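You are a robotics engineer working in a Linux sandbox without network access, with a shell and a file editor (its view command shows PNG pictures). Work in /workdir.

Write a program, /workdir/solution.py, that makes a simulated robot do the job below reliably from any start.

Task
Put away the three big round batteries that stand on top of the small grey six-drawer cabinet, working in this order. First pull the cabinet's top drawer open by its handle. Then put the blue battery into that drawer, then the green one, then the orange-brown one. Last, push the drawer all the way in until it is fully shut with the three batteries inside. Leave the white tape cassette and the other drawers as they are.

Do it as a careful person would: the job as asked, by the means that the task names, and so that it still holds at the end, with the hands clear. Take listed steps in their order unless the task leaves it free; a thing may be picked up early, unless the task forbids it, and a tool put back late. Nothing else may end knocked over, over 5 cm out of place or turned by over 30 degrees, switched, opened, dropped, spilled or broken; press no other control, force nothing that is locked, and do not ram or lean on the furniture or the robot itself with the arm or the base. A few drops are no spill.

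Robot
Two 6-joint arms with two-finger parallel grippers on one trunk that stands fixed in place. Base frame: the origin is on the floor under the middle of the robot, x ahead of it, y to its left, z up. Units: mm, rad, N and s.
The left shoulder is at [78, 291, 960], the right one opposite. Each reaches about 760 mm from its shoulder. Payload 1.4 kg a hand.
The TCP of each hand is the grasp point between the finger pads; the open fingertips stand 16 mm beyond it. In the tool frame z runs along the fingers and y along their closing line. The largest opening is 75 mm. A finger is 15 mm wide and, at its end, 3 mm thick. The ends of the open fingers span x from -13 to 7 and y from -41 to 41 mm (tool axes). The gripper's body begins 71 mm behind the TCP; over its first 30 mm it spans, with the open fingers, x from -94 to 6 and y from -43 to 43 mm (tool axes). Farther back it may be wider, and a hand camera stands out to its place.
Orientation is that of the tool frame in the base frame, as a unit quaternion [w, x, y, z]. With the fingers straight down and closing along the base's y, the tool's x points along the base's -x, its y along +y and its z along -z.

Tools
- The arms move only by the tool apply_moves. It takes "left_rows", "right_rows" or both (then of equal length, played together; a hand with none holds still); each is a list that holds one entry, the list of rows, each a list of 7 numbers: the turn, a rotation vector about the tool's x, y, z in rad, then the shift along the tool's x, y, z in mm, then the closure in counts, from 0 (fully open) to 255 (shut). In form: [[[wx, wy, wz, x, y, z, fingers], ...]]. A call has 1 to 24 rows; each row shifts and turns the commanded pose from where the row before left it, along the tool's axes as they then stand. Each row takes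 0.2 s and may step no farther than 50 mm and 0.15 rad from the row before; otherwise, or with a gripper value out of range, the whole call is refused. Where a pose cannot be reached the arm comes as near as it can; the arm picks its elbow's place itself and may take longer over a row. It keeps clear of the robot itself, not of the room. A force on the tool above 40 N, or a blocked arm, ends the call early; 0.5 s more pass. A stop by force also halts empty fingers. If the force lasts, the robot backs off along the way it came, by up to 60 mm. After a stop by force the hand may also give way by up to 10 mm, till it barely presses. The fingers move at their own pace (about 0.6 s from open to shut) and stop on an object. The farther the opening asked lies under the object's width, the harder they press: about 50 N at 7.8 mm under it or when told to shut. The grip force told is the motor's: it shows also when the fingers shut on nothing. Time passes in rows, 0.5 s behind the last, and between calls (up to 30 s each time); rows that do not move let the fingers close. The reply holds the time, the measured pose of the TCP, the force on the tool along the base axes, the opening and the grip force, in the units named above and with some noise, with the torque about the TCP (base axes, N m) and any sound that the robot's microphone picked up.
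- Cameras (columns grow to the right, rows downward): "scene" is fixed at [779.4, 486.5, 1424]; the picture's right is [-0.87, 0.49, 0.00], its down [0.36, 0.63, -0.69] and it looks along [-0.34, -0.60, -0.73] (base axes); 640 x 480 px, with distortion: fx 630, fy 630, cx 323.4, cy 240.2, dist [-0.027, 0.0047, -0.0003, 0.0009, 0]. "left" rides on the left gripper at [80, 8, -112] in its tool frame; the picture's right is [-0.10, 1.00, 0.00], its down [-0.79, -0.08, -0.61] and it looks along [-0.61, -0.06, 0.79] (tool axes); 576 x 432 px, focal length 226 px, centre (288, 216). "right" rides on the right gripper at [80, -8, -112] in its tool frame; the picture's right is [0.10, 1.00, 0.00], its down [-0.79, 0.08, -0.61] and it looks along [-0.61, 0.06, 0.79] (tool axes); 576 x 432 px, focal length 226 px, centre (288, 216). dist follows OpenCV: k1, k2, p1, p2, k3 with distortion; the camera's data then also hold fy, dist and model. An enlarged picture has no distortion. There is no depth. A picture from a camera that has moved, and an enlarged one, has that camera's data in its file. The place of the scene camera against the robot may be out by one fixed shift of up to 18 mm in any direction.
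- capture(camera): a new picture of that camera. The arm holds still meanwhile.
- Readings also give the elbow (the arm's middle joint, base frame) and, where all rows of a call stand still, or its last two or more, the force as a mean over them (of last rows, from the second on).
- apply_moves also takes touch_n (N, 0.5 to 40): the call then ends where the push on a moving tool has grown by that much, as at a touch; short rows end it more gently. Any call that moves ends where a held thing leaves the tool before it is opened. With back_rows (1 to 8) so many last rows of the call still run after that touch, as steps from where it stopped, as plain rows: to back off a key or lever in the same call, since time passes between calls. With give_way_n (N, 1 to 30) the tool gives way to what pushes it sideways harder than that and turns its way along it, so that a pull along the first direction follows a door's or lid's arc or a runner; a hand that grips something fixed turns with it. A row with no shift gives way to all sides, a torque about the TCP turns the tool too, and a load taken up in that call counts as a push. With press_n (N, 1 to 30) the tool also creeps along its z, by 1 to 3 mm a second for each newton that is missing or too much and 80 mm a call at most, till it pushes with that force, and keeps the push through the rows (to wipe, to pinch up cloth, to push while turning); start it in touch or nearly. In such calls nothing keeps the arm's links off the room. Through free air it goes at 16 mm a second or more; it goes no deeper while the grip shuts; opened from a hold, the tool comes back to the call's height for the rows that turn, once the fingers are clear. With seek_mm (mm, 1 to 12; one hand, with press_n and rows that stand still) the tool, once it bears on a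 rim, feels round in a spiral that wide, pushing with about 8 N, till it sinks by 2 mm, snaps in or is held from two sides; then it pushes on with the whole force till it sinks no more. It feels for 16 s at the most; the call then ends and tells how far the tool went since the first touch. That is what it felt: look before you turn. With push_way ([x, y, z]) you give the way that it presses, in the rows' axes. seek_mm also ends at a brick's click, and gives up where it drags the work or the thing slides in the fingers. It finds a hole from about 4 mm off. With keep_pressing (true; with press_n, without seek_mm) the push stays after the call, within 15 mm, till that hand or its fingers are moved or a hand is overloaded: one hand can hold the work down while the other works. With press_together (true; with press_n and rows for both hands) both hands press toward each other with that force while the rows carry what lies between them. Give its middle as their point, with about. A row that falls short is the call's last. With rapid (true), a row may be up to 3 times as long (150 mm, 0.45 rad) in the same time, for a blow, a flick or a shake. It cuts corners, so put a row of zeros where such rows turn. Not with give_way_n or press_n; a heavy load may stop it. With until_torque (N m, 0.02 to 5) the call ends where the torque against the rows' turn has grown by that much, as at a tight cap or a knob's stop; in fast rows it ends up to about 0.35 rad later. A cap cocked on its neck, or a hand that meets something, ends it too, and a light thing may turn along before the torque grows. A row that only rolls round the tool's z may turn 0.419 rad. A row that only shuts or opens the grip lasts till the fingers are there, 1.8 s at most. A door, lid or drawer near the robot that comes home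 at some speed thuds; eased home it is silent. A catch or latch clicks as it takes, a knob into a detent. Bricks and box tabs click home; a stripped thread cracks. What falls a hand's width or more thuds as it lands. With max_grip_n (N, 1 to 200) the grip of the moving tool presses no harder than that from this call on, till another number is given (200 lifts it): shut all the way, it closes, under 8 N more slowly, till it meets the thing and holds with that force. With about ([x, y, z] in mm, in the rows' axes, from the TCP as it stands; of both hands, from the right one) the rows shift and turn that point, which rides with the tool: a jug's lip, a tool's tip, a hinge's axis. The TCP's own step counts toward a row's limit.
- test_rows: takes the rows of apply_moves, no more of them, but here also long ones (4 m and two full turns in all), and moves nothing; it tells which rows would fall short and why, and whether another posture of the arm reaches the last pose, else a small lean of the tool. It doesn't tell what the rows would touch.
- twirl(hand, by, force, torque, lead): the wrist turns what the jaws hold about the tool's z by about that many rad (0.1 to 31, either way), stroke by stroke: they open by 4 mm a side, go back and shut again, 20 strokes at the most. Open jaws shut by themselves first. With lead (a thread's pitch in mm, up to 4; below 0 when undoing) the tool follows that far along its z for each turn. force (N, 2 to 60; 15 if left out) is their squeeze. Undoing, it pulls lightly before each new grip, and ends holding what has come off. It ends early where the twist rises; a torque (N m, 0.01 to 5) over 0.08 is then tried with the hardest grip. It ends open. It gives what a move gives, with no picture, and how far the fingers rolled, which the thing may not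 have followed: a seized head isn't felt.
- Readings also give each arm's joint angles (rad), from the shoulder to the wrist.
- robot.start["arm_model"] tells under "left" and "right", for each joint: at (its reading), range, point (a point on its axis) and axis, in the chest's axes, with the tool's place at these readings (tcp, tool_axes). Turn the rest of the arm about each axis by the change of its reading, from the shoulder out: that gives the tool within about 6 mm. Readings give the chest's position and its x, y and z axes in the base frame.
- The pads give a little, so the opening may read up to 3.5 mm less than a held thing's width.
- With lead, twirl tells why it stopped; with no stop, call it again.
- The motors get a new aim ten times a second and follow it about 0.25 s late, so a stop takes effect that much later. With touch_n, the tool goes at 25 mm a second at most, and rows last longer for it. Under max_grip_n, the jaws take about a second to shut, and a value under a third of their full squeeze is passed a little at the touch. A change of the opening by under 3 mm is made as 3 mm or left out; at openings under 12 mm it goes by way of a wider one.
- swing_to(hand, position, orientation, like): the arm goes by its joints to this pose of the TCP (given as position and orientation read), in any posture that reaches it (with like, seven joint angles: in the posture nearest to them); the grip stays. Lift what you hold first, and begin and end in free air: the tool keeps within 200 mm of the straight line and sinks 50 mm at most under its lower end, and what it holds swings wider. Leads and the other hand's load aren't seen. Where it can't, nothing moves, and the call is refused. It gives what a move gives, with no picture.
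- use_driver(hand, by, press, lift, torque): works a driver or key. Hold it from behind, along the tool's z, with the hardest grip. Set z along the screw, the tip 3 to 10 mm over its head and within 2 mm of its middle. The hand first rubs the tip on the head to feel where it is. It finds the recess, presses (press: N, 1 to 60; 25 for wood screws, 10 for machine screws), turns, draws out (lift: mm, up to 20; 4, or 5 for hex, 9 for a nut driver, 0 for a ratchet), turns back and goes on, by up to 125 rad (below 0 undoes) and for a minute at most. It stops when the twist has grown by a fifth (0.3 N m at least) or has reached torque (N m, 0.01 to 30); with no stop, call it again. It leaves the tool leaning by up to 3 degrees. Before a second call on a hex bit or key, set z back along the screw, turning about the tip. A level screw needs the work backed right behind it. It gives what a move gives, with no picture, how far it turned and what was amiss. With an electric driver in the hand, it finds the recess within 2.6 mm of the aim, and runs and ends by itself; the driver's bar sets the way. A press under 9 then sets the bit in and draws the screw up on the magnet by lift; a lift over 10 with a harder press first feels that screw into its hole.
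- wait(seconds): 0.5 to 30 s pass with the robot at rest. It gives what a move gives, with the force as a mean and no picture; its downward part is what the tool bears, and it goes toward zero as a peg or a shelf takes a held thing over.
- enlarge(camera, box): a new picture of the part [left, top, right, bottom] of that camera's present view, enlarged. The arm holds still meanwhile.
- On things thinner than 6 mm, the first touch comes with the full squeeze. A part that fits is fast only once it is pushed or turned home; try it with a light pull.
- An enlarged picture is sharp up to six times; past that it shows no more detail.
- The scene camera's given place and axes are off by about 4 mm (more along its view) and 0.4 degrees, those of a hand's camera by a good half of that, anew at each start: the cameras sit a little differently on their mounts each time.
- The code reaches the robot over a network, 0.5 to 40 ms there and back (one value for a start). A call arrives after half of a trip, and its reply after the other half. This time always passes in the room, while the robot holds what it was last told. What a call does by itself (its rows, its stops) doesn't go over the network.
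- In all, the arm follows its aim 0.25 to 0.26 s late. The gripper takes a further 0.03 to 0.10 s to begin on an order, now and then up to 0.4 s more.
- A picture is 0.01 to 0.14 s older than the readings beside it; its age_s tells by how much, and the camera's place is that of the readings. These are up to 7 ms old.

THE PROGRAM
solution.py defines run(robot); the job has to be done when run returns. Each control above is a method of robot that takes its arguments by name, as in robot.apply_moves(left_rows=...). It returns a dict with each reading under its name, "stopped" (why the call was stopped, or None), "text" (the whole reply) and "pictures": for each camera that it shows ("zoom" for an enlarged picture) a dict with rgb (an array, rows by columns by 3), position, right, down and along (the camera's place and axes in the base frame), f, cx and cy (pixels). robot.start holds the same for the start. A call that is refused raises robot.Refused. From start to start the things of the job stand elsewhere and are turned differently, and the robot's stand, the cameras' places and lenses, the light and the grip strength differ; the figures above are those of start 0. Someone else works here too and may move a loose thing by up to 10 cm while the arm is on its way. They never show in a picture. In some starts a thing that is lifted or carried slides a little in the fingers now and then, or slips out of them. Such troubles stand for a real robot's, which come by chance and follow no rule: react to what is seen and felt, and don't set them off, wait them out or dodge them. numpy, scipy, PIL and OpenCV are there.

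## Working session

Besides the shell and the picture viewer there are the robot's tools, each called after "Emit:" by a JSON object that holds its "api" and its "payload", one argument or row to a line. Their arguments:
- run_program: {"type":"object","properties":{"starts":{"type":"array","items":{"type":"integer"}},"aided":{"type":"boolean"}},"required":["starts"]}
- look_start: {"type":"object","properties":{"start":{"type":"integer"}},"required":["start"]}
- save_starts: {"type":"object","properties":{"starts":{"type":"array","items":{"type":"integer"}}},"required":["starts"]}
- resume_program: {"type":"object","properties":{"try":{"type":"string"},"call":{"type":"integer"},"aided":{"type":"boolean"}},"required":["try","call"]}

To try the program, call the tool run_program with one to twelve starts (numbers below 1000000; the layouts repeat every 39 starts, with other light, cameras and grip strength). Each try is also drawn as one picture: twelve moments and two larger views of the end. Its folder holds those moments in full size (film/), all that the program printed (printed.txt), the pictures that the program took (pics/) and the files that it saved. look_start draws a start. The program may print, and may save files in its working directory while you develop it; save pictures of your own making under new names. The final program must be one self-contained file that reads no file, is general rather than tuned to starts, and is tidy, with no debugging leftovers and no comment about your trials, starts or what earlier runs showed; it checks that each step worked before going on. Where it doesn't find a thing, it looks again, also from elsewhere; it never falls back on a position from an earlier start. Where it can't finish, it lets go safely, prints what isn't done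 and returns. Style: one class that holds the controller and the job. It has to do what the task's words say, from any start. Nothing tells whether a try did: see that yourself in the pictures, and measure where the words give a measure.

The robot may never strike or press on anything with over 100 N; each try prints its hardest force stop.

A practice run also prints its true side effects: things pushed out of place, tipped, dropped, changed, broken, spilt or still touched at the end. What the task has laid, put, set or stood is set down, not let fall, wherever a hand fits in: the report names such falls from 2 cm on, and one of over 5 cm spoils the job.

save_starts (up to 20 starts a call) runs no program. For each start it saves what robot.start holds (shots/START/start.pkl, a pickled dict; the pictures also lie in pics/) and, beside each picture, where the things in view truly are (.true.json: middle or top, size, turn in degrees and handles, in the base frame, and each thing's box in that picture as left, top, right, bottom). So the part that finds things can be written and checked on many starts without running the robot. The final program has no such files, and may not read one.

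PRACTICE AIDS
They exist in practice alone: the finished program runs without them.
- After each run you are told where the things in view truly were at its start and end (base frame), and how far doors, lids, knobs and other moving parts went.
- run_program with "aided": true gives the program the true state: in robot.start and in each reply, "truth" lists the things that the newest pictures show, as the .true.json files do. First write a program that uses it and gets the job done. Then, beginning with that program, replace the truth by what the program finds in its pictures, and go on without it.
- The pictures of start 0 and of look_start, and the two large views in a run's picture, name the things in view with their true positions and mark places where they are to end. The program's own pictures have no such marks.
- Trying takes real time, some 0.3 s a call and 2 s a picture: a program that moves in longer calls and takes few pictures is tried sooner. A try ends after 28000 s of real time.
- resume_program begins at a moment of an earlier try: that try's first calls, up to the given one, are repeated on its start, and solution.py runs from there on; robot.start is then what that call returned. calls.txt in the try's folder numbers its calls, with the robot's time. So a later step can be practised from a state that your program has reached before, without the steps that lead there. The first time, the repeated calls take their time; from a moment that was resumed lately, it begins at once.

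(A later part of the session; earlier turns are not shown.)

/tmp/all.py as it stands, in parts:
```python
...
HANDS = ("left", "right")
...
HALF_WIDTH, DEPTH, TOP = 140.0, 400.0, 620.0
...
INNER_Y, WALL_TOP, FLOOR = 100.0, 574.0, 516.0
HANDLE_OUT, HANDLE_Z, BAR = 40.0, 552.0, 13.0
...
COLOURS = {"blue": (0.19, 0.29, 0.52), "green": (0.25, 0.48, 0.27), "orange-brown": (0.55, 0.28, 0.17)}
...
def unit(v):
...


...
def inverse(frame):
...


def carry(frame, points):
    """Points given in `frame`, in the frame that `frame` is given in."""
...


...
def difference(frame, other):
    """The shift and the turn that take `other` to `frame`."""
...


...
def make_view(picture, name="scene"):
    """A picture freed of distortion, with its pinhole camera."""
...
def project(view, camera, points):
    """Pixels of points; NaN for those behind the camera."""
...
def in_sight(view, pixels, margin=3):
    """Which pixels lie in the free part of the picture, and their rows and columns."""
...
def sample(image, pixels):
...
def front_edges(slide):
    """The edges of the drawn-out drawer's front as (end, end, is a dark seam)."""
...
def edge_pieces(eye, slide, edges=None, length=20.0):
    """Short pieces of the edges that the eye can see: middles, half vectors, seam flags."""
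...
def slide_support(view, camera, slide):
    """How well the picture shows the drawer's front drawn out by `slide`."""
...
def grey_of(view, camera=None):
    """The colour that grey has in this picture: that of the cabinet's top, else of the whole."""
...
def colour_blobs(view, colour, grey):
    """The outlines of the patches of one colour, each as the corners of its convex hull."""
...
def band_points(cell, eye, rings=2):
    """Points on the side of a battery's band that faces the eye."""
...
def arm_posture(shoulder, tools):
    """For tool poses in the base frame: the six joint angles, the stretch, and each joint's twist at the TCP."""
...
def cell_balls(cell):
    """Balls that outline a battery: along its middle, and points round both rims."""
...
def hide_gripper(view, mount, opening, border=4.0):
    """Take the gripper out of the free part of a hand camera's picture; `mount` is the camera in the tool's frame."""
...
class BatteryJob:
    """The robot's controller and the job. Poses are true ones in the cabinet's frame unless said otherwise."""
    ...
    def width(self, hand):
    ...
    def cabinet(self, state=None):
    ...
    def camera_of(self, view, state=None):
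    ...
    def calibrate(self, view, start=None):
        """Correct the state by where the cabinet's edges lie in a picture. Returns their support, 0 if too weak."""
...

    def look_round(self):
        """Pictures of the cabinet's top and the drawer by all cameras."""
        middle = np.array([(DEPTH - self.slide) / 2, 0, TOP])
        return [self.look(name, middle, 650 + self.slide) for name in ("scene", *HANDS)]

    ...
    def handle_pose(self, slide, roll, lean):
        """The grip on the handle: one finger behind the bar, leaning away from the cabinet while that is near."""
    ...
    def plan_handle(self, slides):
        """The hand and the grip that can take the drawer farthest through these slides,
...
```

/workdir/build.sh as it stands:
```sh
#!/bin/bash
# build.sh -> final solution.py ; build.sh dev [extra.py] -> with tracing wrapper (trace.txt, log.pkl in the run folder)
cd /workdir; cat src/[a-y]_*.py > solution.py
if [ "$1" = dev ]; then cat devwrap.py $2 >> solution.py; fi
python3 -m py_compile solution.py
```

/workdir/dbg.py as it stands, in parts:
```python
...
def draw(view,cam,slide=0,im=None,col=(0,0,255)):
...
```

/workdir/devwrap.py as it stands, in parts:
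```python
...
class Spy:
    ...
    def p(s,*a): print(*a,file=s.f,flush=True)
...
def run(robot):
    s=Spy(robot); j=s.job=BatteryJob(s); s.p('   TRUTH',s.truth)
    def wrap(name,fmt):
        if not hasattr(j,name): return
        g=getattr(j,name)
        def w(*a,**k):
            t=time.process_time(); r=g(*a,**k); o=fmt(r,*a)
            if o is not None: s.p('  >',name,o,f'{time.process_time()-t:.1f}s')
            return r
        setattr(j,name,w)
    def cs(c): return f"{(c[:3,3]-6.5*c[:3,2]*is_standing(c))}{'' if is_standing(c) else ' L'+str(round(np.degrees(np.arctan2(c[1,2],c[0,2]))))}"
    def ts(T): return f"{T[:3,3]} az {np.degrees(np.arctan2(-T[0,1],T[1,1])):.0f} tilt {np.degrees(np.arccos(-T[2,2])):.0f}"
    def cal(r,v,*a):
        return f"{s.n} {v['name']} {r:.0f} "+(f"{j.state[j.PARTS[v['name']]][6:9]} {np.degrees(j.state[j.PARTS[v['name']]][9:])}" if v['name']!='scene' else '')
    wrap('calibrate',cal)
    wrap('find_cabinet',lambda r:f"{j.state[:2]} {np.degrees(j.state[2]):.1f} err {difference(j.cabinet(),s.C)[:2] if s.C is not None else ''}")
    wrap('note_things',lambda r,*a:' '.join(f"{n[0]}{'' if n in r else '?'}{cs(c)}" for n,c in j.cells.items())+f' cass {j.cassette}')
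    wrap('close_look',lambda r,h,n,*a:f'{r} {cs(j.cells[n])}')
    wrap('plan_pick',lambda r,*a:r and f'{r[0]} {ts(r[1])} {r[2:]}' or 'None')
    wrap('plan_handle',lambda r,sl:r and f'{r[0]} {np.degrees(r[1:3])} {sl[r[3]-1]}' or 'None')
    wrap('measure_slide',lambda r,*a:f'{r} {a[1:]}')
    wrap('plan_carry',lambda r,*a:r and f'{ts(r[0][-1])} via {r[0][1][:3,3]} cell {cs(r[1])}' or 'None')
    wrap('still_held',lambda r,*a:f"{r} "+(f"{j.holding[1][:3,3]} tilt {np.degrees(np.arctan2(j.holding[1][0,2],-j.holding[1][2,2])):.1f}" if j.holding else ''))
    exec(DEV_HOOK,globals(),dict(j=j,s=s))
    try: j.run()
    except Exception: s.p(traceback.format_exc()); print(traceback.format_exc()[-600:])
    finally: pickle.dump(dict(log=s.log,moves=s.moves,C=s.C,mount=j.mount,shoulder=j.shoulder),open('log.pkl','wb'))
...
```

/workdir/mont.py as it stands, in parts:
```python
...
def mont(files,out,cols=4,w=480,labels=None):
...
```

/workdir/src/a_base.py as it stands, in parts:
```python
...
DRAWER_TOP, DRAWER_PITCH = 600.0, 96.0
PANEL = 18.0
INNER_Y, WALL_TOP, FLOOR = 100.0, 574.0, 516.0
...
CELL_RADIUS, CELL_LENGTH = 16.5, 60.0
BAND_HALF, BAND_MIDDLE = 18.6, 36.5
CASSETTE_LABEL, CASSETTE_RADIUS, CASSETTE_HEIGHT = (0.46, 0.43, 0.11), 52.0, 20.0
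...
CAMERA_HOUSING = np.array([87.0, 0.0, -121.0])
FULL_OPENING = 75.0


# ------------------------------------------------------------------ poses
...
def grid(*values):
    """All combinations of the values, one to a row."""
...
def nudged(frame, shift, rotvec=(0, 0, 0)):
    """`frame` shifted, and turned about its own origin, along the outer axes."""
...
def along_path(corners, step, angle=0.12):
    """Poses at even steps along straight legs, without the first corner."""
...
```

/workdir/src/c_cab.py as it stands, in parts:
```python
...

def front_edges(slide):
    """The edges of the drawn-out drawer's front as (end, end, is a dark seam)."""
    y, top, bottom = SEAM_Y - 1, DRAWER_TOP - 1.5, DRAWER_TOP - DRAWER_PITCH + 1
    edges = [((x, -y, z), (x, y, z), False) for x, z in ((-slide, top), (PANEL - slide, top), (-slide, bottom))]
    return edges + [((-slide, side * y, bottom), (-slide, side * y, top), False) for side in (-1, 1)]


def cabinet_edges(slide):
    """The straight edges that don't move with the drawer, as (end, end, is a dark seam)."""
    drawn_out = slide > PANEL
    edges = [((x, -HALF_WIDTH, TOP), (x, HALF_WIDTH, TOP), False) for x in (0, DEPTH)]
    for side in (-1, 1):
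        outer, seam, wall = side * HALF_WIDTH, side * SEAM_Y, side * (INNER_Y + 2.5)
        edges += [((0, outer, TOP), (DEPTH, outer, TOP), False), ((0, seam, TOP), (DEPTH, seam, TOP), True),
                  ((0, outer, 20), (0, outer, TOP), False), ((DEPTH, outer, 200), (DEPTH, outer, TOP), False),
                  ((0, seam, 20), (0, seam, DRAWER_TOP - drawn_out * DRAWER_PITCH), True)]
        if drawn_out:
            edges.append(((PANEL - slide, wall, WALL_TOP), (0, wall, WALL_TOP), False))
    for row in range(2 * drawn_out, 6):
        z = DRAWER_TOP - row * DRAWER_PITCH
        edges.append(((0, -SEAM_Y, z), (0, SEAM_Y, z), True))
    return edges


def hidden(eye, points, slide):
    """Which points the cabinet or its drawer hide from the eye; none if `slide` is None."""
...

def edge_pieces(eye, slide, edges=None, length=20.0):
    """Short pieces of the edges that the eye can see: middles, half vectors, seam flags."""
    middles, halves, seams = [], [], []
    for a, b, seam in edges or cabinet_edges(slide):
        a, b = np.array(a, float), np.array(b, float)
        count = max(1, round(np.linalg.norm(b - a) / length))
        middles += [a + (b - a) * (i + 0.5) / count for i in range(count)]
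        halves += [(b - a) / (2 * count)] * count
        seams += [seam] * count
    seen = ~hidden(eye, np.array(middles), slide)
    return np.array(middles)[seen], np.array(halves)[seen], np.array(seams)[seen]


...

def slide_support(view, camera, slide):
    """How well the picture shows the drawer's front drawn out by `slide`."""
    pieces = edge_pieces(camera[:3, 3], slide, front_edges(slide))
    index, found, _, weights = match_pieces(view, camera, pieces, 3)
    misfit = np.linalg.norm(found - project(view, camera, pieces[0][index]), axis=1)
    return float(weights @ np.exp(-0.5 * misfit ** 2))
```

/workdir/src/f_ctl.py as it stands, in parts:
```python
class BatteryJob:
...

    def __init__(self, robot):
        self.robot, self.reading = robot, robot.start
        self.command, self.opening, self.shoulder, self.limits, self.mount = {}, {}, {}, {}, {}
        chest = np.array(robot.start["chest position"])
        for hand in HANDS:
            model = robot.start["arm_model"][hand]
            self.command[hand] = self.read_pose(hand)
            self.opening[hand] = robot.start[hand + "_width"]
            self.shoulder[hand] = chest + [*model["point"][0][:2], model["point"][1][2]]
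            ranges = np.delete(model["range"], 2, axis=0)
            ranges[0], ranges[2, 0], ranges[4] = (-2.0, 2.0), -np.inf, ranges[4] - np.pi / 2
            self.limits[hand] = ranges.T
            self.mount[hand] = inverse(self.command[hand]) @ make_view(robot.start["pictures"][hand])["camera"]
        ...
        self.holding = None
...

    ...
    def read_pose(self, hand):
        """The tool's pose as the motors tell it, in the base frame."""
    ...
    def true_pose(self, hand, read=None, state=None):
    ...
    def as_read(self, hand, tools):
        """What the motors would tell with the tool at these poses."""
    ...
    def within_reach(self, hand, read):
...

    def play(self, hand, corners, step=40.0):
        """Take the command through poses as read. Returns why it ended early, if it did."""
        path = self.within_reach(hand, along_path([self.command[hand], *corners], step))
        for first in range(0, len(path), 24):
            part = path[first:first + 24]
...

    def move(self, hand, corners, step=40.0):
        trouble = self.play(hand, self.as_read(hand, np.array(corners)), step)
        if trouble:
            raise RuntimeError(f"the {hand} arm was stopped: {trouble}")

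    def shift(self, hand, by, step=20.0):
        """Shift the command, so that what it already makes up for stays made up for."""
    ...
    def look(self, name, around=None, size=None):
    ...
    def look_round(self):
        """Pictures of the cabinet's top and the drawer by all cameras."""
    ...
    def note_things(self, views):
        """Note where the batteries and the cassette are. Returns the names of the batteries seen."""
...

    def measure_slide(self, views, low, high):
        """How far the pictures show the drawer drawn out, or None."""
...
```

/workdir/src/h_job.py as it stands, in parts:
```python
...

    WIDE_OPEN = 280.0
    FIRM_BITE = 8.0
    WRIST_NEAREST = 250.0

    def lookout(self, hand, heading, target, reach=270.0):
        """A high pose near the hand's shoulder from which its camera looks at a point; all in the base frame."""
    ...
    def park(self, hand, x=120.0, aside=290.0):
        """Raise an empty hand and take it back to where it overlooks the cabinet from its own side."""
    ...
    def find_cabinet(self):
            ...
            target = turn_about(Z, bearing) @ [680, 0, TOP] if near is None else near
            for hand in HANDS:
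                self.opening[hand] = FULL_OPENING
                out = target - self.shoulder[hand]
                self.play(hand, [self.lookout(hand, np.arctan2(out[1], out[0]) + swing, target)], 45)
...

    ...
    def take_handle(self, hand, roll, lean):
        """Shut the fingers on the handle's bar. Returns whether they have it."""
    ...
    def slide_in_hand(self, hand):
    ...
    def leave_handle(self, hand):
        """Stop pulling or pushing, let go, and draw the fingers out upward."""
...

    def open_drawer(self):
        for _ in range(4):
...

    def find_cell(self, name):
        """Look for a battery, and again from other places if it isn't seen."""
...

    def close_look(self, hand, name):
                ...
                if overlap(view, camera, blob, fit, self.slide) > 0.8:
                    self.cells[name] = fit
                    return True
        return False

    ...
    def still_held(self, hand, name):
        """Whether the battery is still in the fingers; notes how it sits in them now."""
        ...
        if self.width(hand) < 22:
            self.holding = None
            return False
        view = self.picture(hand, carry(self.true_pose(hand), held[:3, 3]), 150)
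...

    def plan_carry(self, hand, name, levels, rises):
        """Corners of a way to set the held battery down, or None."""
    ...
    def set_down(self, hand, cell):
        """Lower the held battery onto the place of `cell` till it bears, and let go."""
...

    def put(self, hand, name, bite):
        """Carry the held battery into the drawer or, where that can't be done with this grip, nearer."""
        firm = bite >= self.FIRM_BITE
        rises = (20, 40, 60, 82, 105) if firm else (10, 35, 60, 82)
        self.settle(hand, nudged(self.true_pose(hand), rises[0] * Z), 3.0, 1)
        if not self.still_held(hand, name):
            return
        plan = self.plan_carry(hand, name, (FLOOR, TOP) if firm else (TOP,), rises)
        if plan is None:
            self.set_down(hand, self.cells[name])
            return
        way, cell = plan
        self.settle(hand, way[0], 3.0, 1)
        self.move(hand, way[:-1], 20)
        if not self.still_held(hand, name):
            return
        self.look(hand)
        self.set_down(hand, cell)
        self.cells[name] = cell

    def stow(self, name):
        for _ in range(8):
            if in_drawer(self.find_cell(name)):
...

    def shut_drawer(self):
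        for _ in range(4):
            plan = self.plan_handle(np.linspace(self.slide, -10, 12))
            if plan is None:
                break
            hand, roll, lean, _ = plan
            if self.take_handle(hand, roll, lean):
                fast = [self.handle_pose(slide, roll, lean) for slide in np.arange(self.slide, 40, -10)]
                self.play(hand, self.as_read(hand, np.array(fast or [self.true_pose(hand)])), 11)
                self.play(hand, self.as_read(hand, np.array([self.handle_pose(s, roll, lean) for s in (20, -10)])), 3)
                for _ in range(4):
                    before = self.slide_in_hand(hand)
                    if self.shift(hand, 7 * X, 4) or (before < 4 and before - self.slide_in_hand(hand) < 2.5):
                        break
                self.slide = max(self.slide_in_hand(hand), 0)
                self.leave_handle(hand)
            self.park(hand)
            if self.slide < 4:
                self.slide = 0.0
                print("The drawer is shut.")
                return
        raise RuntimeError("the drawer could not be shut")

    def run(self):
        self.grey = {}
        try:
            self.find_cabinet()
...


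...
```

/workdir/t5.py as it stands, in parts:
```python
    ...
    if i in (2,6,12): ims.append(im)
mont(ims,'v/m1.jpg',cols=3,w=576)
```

```bash
cd /workdir; mkdir -p ckpt/01; cp src/* ckpt/01; cat >> dbg.py <<'E'
def load(run):
    L=pickle.load(open(f'/workdir/runs/{run}/log.pkl','rb'))
    j=BatteryJob.__new__(BatteryJob); j.mount=L['mount']; j.shoulder=L['shoulder']; L['j']=j
    return L
def entry(L,n):
    e=[e for e in L['log'] if e['n']==n][0]; j=L['j']; p=dict(e['pic']); p['rgb']=cv2.imdecode(p['rgb'],1)
    v=make_view(p,e['cam']); j.state=e['state'].copy(); j.covariance=e['cov'].copy(); j.slide=e['slide']; j.cells=dict(e['cells']); j.reading=e['read']; j.holding=e['holding']
    if e['cam']!='scene': hide_gripper(v,j.mount[e['cam']],j.width(e['cam']))
    return v,e
def dots(im,px,col=(0,0,255),r=1.2):
    for u in px:
        if np.isfinite(u).all() and abs(u).max()<2000: cv2.circle(im,(round(u[0]*16),round(u[1]*16)),int(r*16),col,-1,cv2.LINE_AA,4)
    return im
E
python3 - <<'E'
exec(open('dbg.py').read())
L=load('009_start2'); j=L['j']; ims=[]
for n in (30,31):
    v,e=entry(L,n); sl=e['truth']['slide']; j.slide=sl; j.calibrate(v); c=j.camera_of(v)
    print([round(slide_support(v,c,s)) for s in np.arange(240,300,2)])
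    im=draw(v,c,sl); dots(im,project(v,c,edge_pieces(c[:3,3],sl,front_edges(sl))[0]),(0,255,0)); ims.append(im)
mont(ims,'v/m1.jpg',2,900)
E
```

```text
[28, 23, 16, 20, 15, 13, 20, 26, 19, 17, 16, 17, 16, 12, 30, 15, 21, 9, 10, 14, 13, 17, 14, 22, 16, 14, 17, 15, 14, 17]
[13, 15, 13, 6, 9, 24, 19, 6, 5, 7, 10, 10, 13, 14, 17, 12, 6, 5, 7, 6, 6, 11, 12, 8, 5, 5, 5, 6, 6, 6]
```

View /workdir/v/m1.jpg

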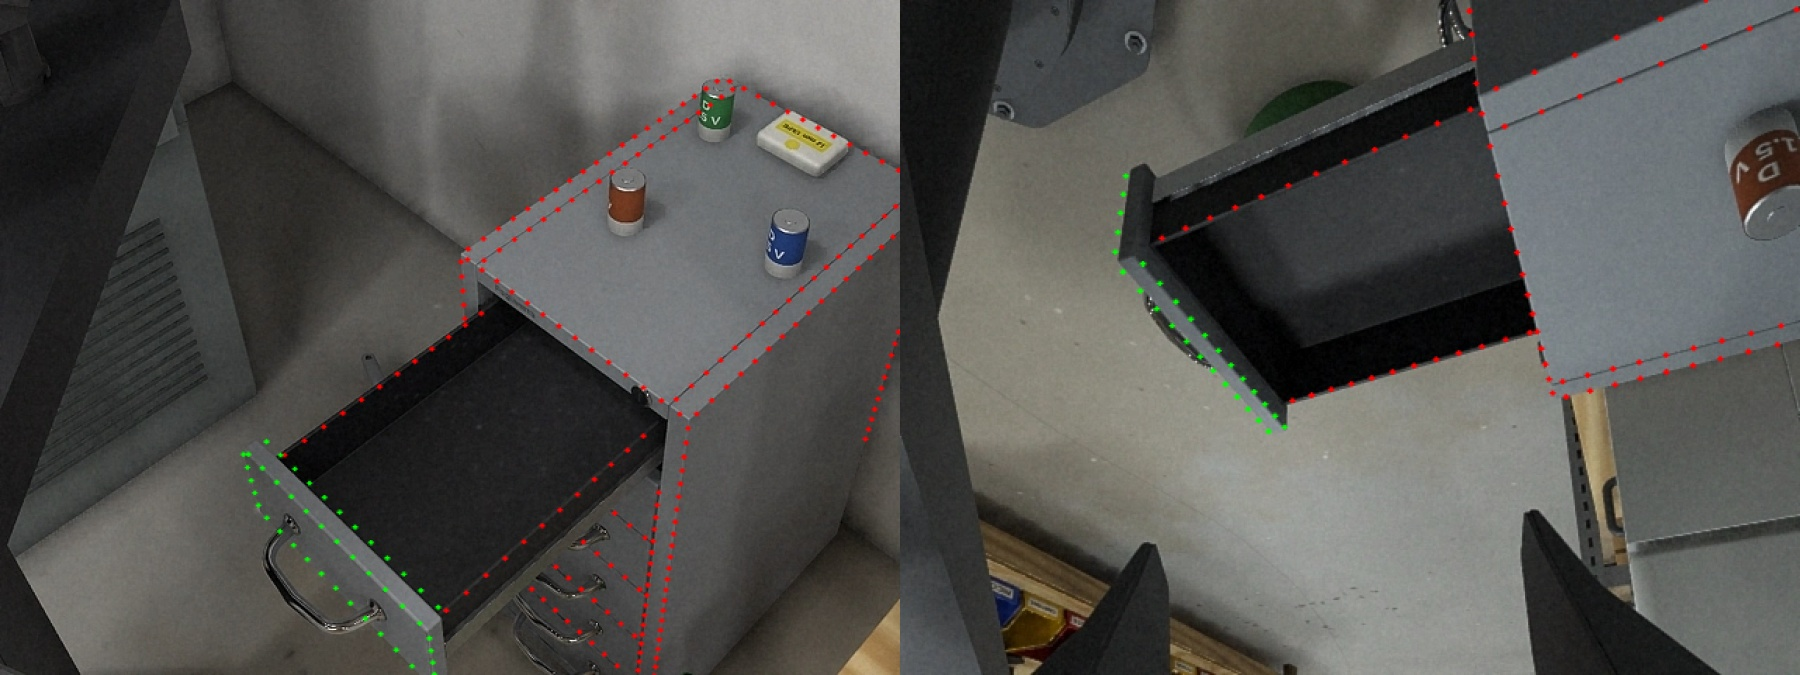

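```bash
cd /workdir; python3 - <<'E'
exec(open('dbg.py').read())
def strength(v,c,a,b,sl):
    m,h,_=edge_pieces(c[:3,3],None,[(a,b,False)],5)
    p=project(v,c,m); n=unit(project(v,c,m+h)-p)[:,::-1]*[1,-1]; ok=in_sight(v,p)[0]
    if ok.sum()<10: return 0
    return np.linalg.norm((sample(v['tone'],p[ok]+n[ok])-sample(v['tone'],p[ok]-n[ok])).mean(0))
for run in ('009_start0','009_start2','009_start3'):
    L=load(run); j=L['j']; k=0
    for e in L['log']:
        if e['slide']<100 or 'look_round' not in e['st']: continue
        k+=1
        if k>3: break
        v,e=entry(L,e['n']); sl=e['truth']['slide']; j.calibrate(v); c=j.camera_of(v)
        xs=np.arange(-8,26,.5); S=np.array([strength(v,c,(x-sl,-110,598.5),(x-sl,110,598.5),sl) for x in xs])
        print(run,v['name'],[(xs[i],round(float(S[i]),2)) for i in range(1,len(xs)-1) if S[i]>S[i-1] and S[i]>S[i+1] and S[i]>0.04], round(j.slide-sl,1))
E
```

```text
009_start0 scene [(np.float64(-6.5), 0.28), (np.float64(-2.5), 0.06), (np.float64(1.0), 0.27), (np.float64(4.5), 0.05), (np.float64(15.0), 0.62), (np.float64(19.0), 0.05), (np.float64(22.0), 0.07)] 3.3
009_start0 left [(np.float64(-1.5), 0.05), (np.float64(0.5), 0.13), (np.float64(2.5), 0.05), (np.float64(16.0), 0.79), (np.float64(23.0), 0.07)] 3.3
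009_start0 right [(np.float64(-5.5), 0.09), (np.float64(0.0), 0.16), (np.float64(15.5), 1.11), (np.float64(17.5), 0.07), (np.float64(22.5), 0.06), (np.float64(24.5), 0.05)] 3.3
009_start2 scene [(np.float64(-1.0), 0.3), (np.float64(1.5), 0.11), (np.float64(14.0), 1.4), (np.float64(16.5), 0.25)] -13.0
009_start2 left [(np.float64(1.0), 0.06), (np.float64(16.0), 0.62)] -13.0
009_start2 right [(np.float64(-1.5), 0.25), (np.float64(2.0), 0.11), (np.float64(11.5), 0.05), (np.float64(14.5), 1.3), (np.float64(17.0), 0.18)] -13.0
009_start3 scene [(np.float64(-3.0), 0.05), (np.float64(0.5), 0.48), (np.float64(4.0), 0.04), (np.float64(15.0), 0.8), (np.float64(19.0), 0.07), (np.float64(21.5), 0.06)] 1.4
009_start3 left [(np.float64(-0.5), 0.27), (np.float64(2.0), 0.1), (np.float64(14.5), 1.07)] 1.4
009_start3 right [(np.float64(-1.0), 0.24), (np.float64(2.0), 0.05), (np.float64(15.0), 0.91)] 1.4
```

```bash
cd /workdir; python3 - <<'E'
exec(open('dbg.py').read())
ims=[]
for run in ('009_start0','009_start2'):
    L=load(run); j=L['j']; k=0; log=L['log']
    for i,e in enumerate(log):
        if not ('close_look' in e['st'] or 'still_held' in e['st']): continue
        k+=1
        if k not in (1,2,3,5,6,8): continue
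        v,e=entry(L,e['n']); nx=log[i+1]; name=list(COLOURS)[(k-1)//4]
        if e['holding']: c=j.mount[e['cam']]; cell=(nx['holding'] or e['holding'])[1]
        else: c=j.camera_of(v); cell=nx['cells'][name]
        im=v['rgb'][...,::-1].copy(); im[~v['free']]//=2
        dots(im,project(v,c,band_points(cell,c[:3,3])),r=2); dots(im,project(v,c,cell_balls(cell)[:16,:3]),(0,255,255),2)
        for b in colour_blobs(v,COLOURS[name],grey_of(v))[:1]: cv2.polylines(im,[b.astype(np.int32)],True,(255,255,255),1)
        ims.append(im)
mont(ims,'v/m1.jpg',3,576)
E
```

```text
(no output)
```

View /workdir/v/m1.jpg

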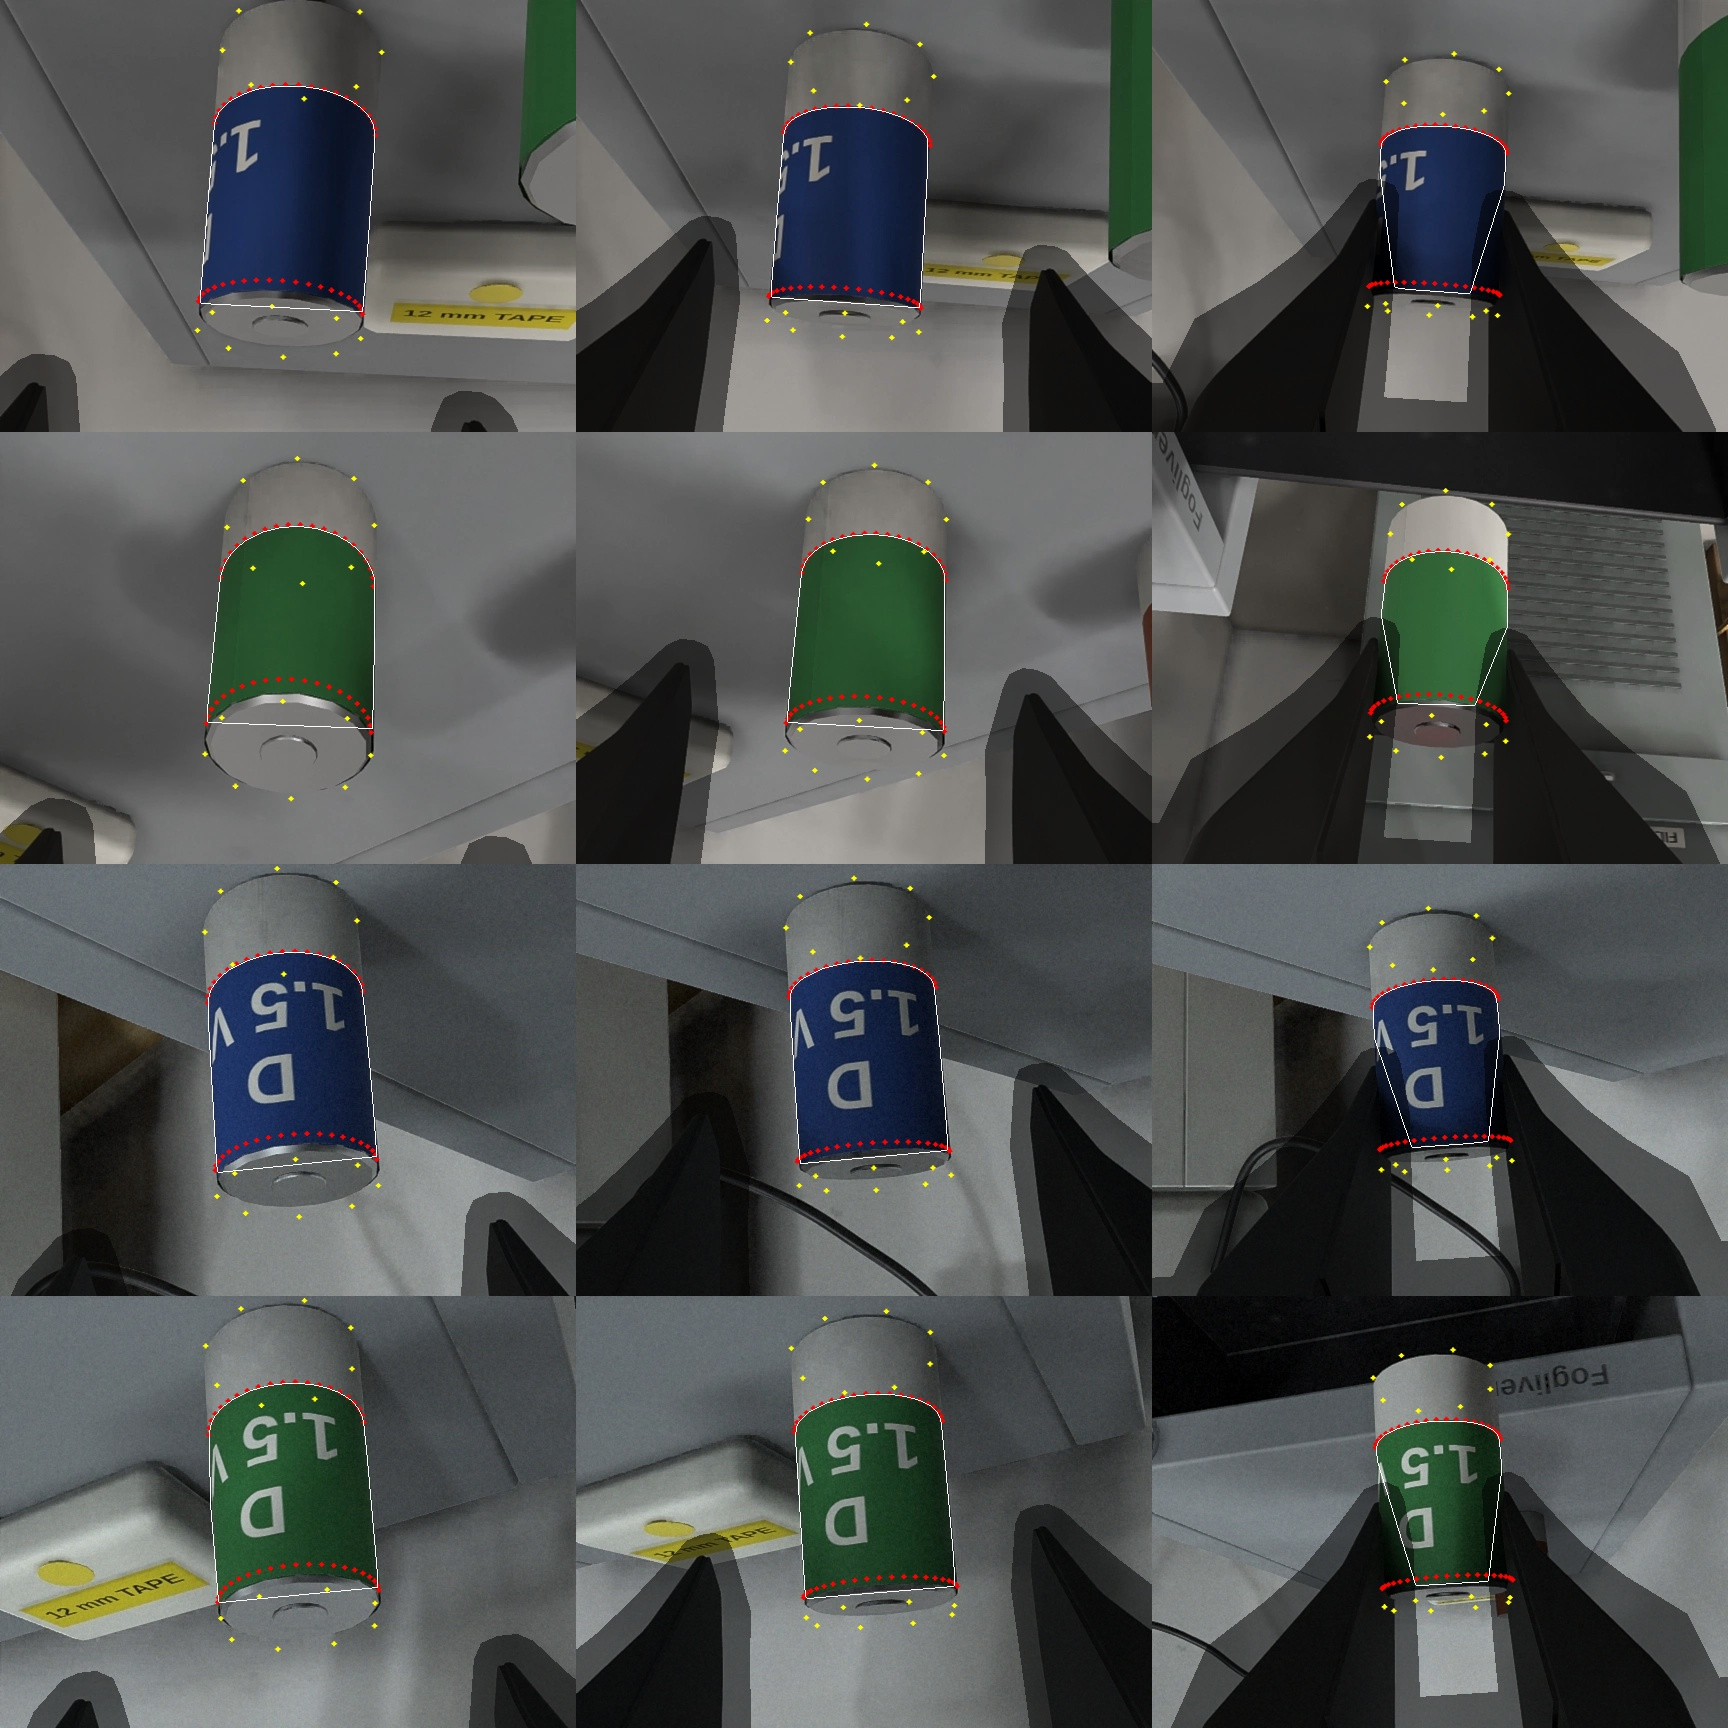

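```bash
cd /workdir; python3 - <<'E'
exec(open('dbg.py').read())
for run in ('009_start0','009_start2','009_start3'):
    L=load(run); j=L['j']; k=0; log=L['log']
    for i,e in enumerate(log):
        if not ('close_look' in e['st']): continue
        k+=1
        v,e=entry(L,e['n']); nx=log[i+1]; name=list(COLOURS)[(k-1)//2]
        if k%2: continue
        c=j.camera_of(v); cell=nx['cells'][name]
        # true place
        t=np.array(e['truth']['cells'][(k-1)//2][:3],float); t=carry(inverse(j.cabinet())@L['C'],t)
        p=cell[:3,3].copy(); d=unit((c[:3,3]-p)*[1,1,0]); side=np.cross(Z,d); dist=np.linalg.norm((c[:3,3]-p)[:2])
        ys=np.arange(-20,20,.1); W=[]
        for z in (-12,-8,12,14):
            pr=sample(v['rgb'].astype(np.float32),project(v,c,p+z*Z+ys[:,None]*side)[None])[0]; ch=pr/pr.sum(1,keepdims=True)@unit(np.array(COLOURS[name])-1/3)
            ch-=np.median(np.r_[ch[:15],ch[-15:]]); m=ys[ch>0.5*np.percentile(ch,80)]; W.append(m[-1]-m[0])
        w=max(W); r=w/2*dist/np.hypot(dist,w/2); sc=16.4/r; p=c[:3,3]+(p-c[:3,3])*sc
        zs=np.arange(-45,35,.1); pr=sample(v['rgb'].astype(np.float32),project(v,c,p+16.4*d+zs[:,None]*Z)[None])[0]; ch=pr/pr.sum(1,keepdims=True)@unit(np.array(COLOURS[name])-1/3)
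        ch-=np.median(ch[150:230]); m=zs[ch>0.5*np.percentile(ch,75)]; g=gaussian_filter1d(pr.sum(1),3); b=zs[50+np.argmin(g[50:150])]
        print(run,name[0],'scale',round(sc,3),'bottom',round(p[2]+b,1),'band',round(m[0]-b,1),round(m[-1]-b,1),'fit-true',(cell[:3,3]-t)[:2],'width-based',(p-t)[:2], 'along',round((cell[:3,3]-t)@d,1),round((p-t)@d,1))
E
```

```text
009_start0 b scale 1.016 bottom 623.7 band 17.4 56.7 fit-true [-3.7 -5.6] width-based [-1.4 -5.6] along 3.7 1.5
009_start0 g scale 1.003 bottom 623.8 band 17.4 56.3 fit-true [-4.3 -5.2] width-based [-4.1 -5. ] along 6.7 6.3
009_start0 o scale 0.988 bottom 625.2 band 17.7 56.2 fit-true [-2.6 -5.9] width-based [-3.7 -5.1] along -1.0 0.4
009_start2 b scale 1.013 bottom 623.4 band 17.2 56.0 fit-true [-4.8  9.5] width-based [-3.5  8.3] along 10.2 8.3
009_start2 g scale 1.017 bottom 622.3 band 17.4 56.2 fit-true [-7.1  8.2] width-based [-5.1  7.3] along 10.0 7.8
009_start2 o scale 0.962 bottom 627.3 band 16.8 54.8 fit-true [-4.6  6. ] width-based [-8.   8.7] along 7.4 11.7
009_start3 b scale 0.988 bottom 625.8 band 17.1 55.4 fit-true [-12.2  -6.7] width-based [-14.   -7.2] along 13.5 15.3
009_start3 g scale 1.214 bottom 611.5 band 40.9 66.7 fit-true [-7.4 -9. ] width-based [ 32.1 -14.2] along 6.1 -33.7Traceback (most recent call last):
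  File "<stdin>", line 16, in <module>
IndexError: index -1 is out of bounds for axis 0 with size 0
```

```bash
cd /workdir; python3 - <<'E'
def sub(f,a,b,cnt=1):
    s=open(f).read(); assert s.count(a)>=1,(f,a); open(f,'w').write(s.replace(a,b))
sub('src/a_base.py','PANEL = 18.0','PANEL = 15.0')
sub('src/a_base.py','BAND_HALF, BAND_MIDDLE = 18.6, 36.5','BAND_HALF, BAND_MIDDLE = 19.0, 36.7')
sub('src/a_base.py','FULL_OPENING = 75.0\n','FULL_OPENING = 75.0\nFRICTION_LAG = np.array([0.003, 0.011, 0.006, 0.006, 0.007, 0.006])\n')
s=open('src/c_cab.py').read()
a=s.index('def front_edges'); b=s.index('def cabinet_edges')
s=s[:a]+s[b:]
s=s.replace("def edge_pieces(eye, slide, edges=None, length=20.0):","def edge_pieces(eye, slide, length=20.0):").replace("edges or cabinet_edges(slide)","cabinet_edges(slide)")
a=s.index('def slide_support')
s=s[:a]+'''def step_across(view, camera, x):
    """How much darker the picture gets across a line along the top of the drawer's front at `x`, toward the back."""
    line = grid([x], np.arange(-95, 96, 5), [DRAWER_TOP - 1.5])
    pixels = project(view, camera, line)
    along = unit(project(view, camera, line + Y) - pixels)
    across = project(view, camera, line + X) - pixels
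    across = 1.5 * unit(across - along * (across * along).sum(1, keepdims=True))
    steps = sample(view["tone"][..., :1], pixels - across) - sample(view["tone"][..., :1], pixels + across)
    seen = in_sight(view, pixels)[0] & ~hidden(camera[:3, 3], line, 0)
    return float(np.median(steps[seen])) if seen.sum() > 12 else 0.0


'''
s=s.replace('''sample(view["tone"][..., :1], pixels - across) - sample(view["tone"][..., :1], pixels + across)''','''(sample(view["tone"], pixels - across) - sample(view["tone"], pixels + across))[:, 0]''')
open('src/c_cab.py','w').write(s)
s=open('src/f_ctl.py').read()
a=s.index('    def measure_slide')
s=s[:a]+'''    def measure_slide(self, views):
        """How far the pictures show the drawer drawn out, by the dark gap behind its front; None if there is none."""
        cameras = [self.camera_of(view) for view in views]
        slides = np.arange(PANEL + 8, 330)
        steps = [np.mean([step_across(v, c, PANEL - slide) for v, c in zip(views, cameras)]) for slide in slides]
        return float(slides[np.argmax(steps)]) if max(steps) > 0.25 else None

'''
s=s.replace('''    def play(self, hand, corners, step=40.0):
        """Take the command through poses as read. Returns why it ended early, if it did."""
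        path = self.within_reach(hand, along_path([self.command[hand], *corners], step))
''','''    def leading(self, hand, corners, step):
        """Commands that run ahead of a path by as much as the joints' friction will hold the tool back."""
        path = np.array([self.read_pose(hand), *along_path([self.read_pose(hand), *corners], step)])
        angles, _, twists = arm_posture(self.shoulder[hand], path)
        lead = (twists[1:] @ (FRICTION_LAG * np.tanh(np.diff(angles, axis=0) / 0.004))[..., None])[..., 0]
        return nudged(path[1:], lead[:, :3], lead[:, 3:])

    def play(self, hand, corners, step=48.0):
        """Take the command through poses as read. Returns why it ended early, if it did."""
        path = along_path([self.command[hand], *self.within_reach(hand, np.array(corners))], step, 0.145)
''')
s=s.replace('''    def move(self, hand, corners, step=40.0):
        trouble = self.play(hand, self.as_read(hand, np.array(corners)), step)
''','''    def move(self, hand, corners, step=38.0):
        trouble = self.play(hand, self.leading(hand, self.as_read(hand, np.array(corners)), step))
''')
open('src/f_ctl.py','w').write(s)
E
python3 - <<'E'
exec(open('/workdir/dbg.py').read())
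for run in ('009_start0','009_start2','009_start3'):
    L=load(run); j=L['j']; V=[]
    for e in L['log']:
        if 'look_round' not in e['st']: continue
        v,e=entry(L,e['n']); V.append(v)
        if len(V)==3:
            j.calibrate(v); sl=np.arange(PANEL+8,330)
            S=np.array([[step_across(v,j.camera_of(v),PANEL-s) for s in sl] for v in V]); m=S.mean(0); far=abs(sl-sl[m.argmax()])>8
            t=time.time(); print(run,e['truth']['slide'],j.measure_slide(V),round(time.time()-t,1),(100*S.max(1)).astype(int),sl[S.argmax(1)],round(m.max(),2),round(m[far].max(),2)); V=[]
E
```

```text
009_start0 0.0 None 0.1 [7 7 3] [231.  73.  71.] 0.02 0.02
009_start0 227.1 227.0 0.1 [ 89 128 151] [213. 226. 227.] 1.13 0.29
009_start0 227.1 227.0 0.1 [ 90 144 148] [213. 226. 227.] 1.07 0.3
009_start0 227.1 227.0 0.1 [ 89 142 150] [213. 226. 227.] 1.05 0.29
009_start0 227.1 227.0 0.1 [ 91 145 152] [213. 226. 227.] 1.03 0.31
009_start0 227.1 227.0 0.1 [ 90 140 148] [213. 226. 227.] 1.02 0.3
009_start0 227.0 226.0 0.1 [ 91 138 153] [213. 226. 227.] 0.99 0.3
009_start2 0.0 None 0.1 [14  5 53] [ 70.  26. 139.] 0.17 0.05
009_start2 267.4 268.0 0.1 [142  77 128] [269. 267. 269.] 0.99 0.22
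009_start2 275.8 277.0 0.1 [142  79 133] [277. 273. 277.] 0.94 0.25
009_start2 275.6 277.0 0.1 [141  77 134] [277. 259. 277.] 0.92 0.24
009_start2 275.6 277.0 0.1 [142  76 132] [277. 259. 277.] 0.91 0.25
009_start2 275.5 277.0 0.1 [141  77 135] [277. 272. 277.] 0.92 0.23
009_start2 275.5 277.0 0.1 [140  74 137] [277. 272. 277.] 0.92 0.22
009_start2 275.5 277.0 0.1 [142  75 137] [277. 272. 277.] 0.93 0.24
009_start3 0.0 None 0.1 [5 4 8] [293.  97.  95.] 0.04 0.02
009_start3 265.6 266.0 0.1 [104 121 106] [254. 266. 266.] 1.05 0.35
009_start3 265.5 266.0 0.1 [102 123 108] [253. 266. 266.] 1.04 0.34
009_start3 265.5 266.0 0.1 [103 122 108] [253. 266. 266.] 1.04 0.34
009_start3 265.4 265.0 0.1 [100 113 105] [253. 266. 265.] 0.99 0.34
009_start3 265.4 266.0 0.1 [101 120 104] [253. 266. 266.] 1.01 0.34
009_start3 265.4 266.0 0.1 [106 119 106] [253. 265. 266.] 0.99 0.34
```

```bash
cd /workdir; python3 - <<'E'
def sub(f,a,b,cnt=1):
    s=open(f).read(); assert s.count(a)>=1,(f,a); open(f,'w').write(s.replace(a,b))
sub('src/f_ctl.py','if max(steps) > 0.25 else None','if max(steps) > 0.4 else None')
sub('src/f_ctl.py','''        self.holding = None
''','''        self.holding, self.grey = None, {}
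''')
sub('src/f_ctl.py','''    def __init__(self, robot):''','''    WIDE_OPEN = 280.0
    FIRM_BITE = 8.0
    WRIST_NEAREST = 250.0

    def __init__(self, robot):''')
h='src/h_job.py'
sub(h,'''    WIDE_OPEN = 280.0
    FIRM_BITE = 8.0
    WRIST_NEAREST = 250.0

''','')
sub(h,'        self.grey = {}\n','')
s=open(h).read()
a=s.index('    def open_drawer('); b=s.index('    def find_cell(')
s=s[:a]+'''    def survey(self, x=120.0, aside=290.0):
        """Look at the cabinet with both hands out of the way. Returns the pictures."""
        for hand in HANDS:
            self.park(hand, x, aside)
        return self.look_round()

    def open_drawer(self):
        self.note_things(self.survey())
        for _ in range(4):
            slides = np.r_[self.slide, np.arange(self.WIDE_OPEN + 10, max(self.slide, 95), -10)[::-1]]
            plan = self.plan_handle(slides)
            if plan is None or plan[3] < 3:
                break
            hand, roll, lean, count = plan
            wanted, felt = slides[count - 2], None
            if self.take_handle(hand, roll, lean):
                pull = self.as_read(hand, np.array([self.handle_pose(slide, roll, lean)
                                                    for slide in np.linspace(self.slide, wanted, 25)]))
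                self.play(hand, pull[1:5], 5)
                self.play(hand, pull[5:], 13)
                self.slide = max(self.slide_in_hand(hand), 0)
                felt = self.slide if abs(self.width(hand) - BAR) < 4 else None
                self.leave_handle(hand)
            seen = self.measure_slide(self.survey(-self.slide / 3))
            self.slide = felt if felt is not None and abs((seen or 0) - felt) > 10 else seen or 0.0
            print(f"The drawer is {self.slide:.0f} mm open.")
            if self.slide > wanted - 45:
                return
        if self.slide < 120:
            raise RuntimeError("the drawer could not be opened")

'''+s[b:]
s=s.replace('''            for hand in HANDS:
                self.park(hand, x, aside)
            if name in self.note_things(self.look_round()):''','''            if name in self.note_things(self.survey(x, aside)):''')
s=s.replace('''                    self.cells[name] = fit
                    return True
''','''                    sag = (cell[2, 3] - fit[2, 3]) * Z
                    self.state[self.PARTS[hand]][6:9] += sag @ self.true_pose(hand)[:3, :3]
                    self.cells[name] = nudged(fit, sag)
                    return True
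''')
a=s.index('    def put('); b=s.index('    def stow(')
s=s[:a]+'''    def put(self, hand, name, bite):
        """Carry the held battery into the drawer or, where that can't be done with this grip, nearer."""
        firm = bite >= self.FIRM_BITE
        rises = (20, 40, 60, 82, 105) if firm else (10, 35, 60, 82)
        self.move(hand, [nudged(self.true_pose(hand), rises[0] * Z)], 7)
        planned_for, cell = None, self.cells[name]
        for _ in range(4):
            if not self.still_held(hand, name):
                return
            held = self.holding[1]
            if planned_for is not None and np.abs(difference(held, planned_for) / np.repeat([5, 0.08], 3)).max() < 1:
                break
            plan = self.plan_carry(hand, name, (FLOOR, TOP) if firm else (TOP,), rises)
            if plan is None:
                break
            (way, cell), planned_for = plan, held
            self.move(hand, way[:-1], 20)
            self.look(hand)
        self.set_down(hand, cell)
        self.cells[name] = cell

'''+s[b:]
a=s.index('    def shut_drawer('); b=s.index('    def run(')
s=s[:a]+'''    def shut_drawer(self):
        for _ in range(4):
            plan = self.plan_handle(np.linspace(self.slide, -10, 12))
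            if plan is None:
                break
            hand, roll, lean, _ = plan
            home = False
            if self.take_handle(hand, roll, lean):
                slides = np.r_[np.arange(self.slide, 30, -11), np.arange(min(self.slide, 30), -12, -4)]
                self.play(hand, self.as_read(hand, np.array([self.handle_pose(s, roll, lean) for s in slides])))
                for _ in range(6):
                    before = self.slide_in_hand(hand)
                    stopped = self.shift(hand, 8 * X, 4)
                    self.slide = max(self.slide_in_hand(hand), 0)
                    home = self.slide < 3 and (bool(stopped) or before - self.slide_in_hand(hand) < 2.5)
                    if home or stopped:
                        break
                self.leave_handle(hand)
            seen = self.measure_slide(self.survey())
            if home and seen is None:
                print("The drawer is shut.")
                return
            self.slide = seen or min(self.slide, PANEL)
        raise RuntimeError("the drawer could not be shut")

'''+s[b:]
open(h,'w').write(s)
sub('devwrap.py',"wrap('measure_slide',lambda r,*a:f'{r} {a[1:]}')","wrap('measure_slide',lambda r,*a:f'{r}')")
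E
./build.sh dev
```

```text
(no output)
```

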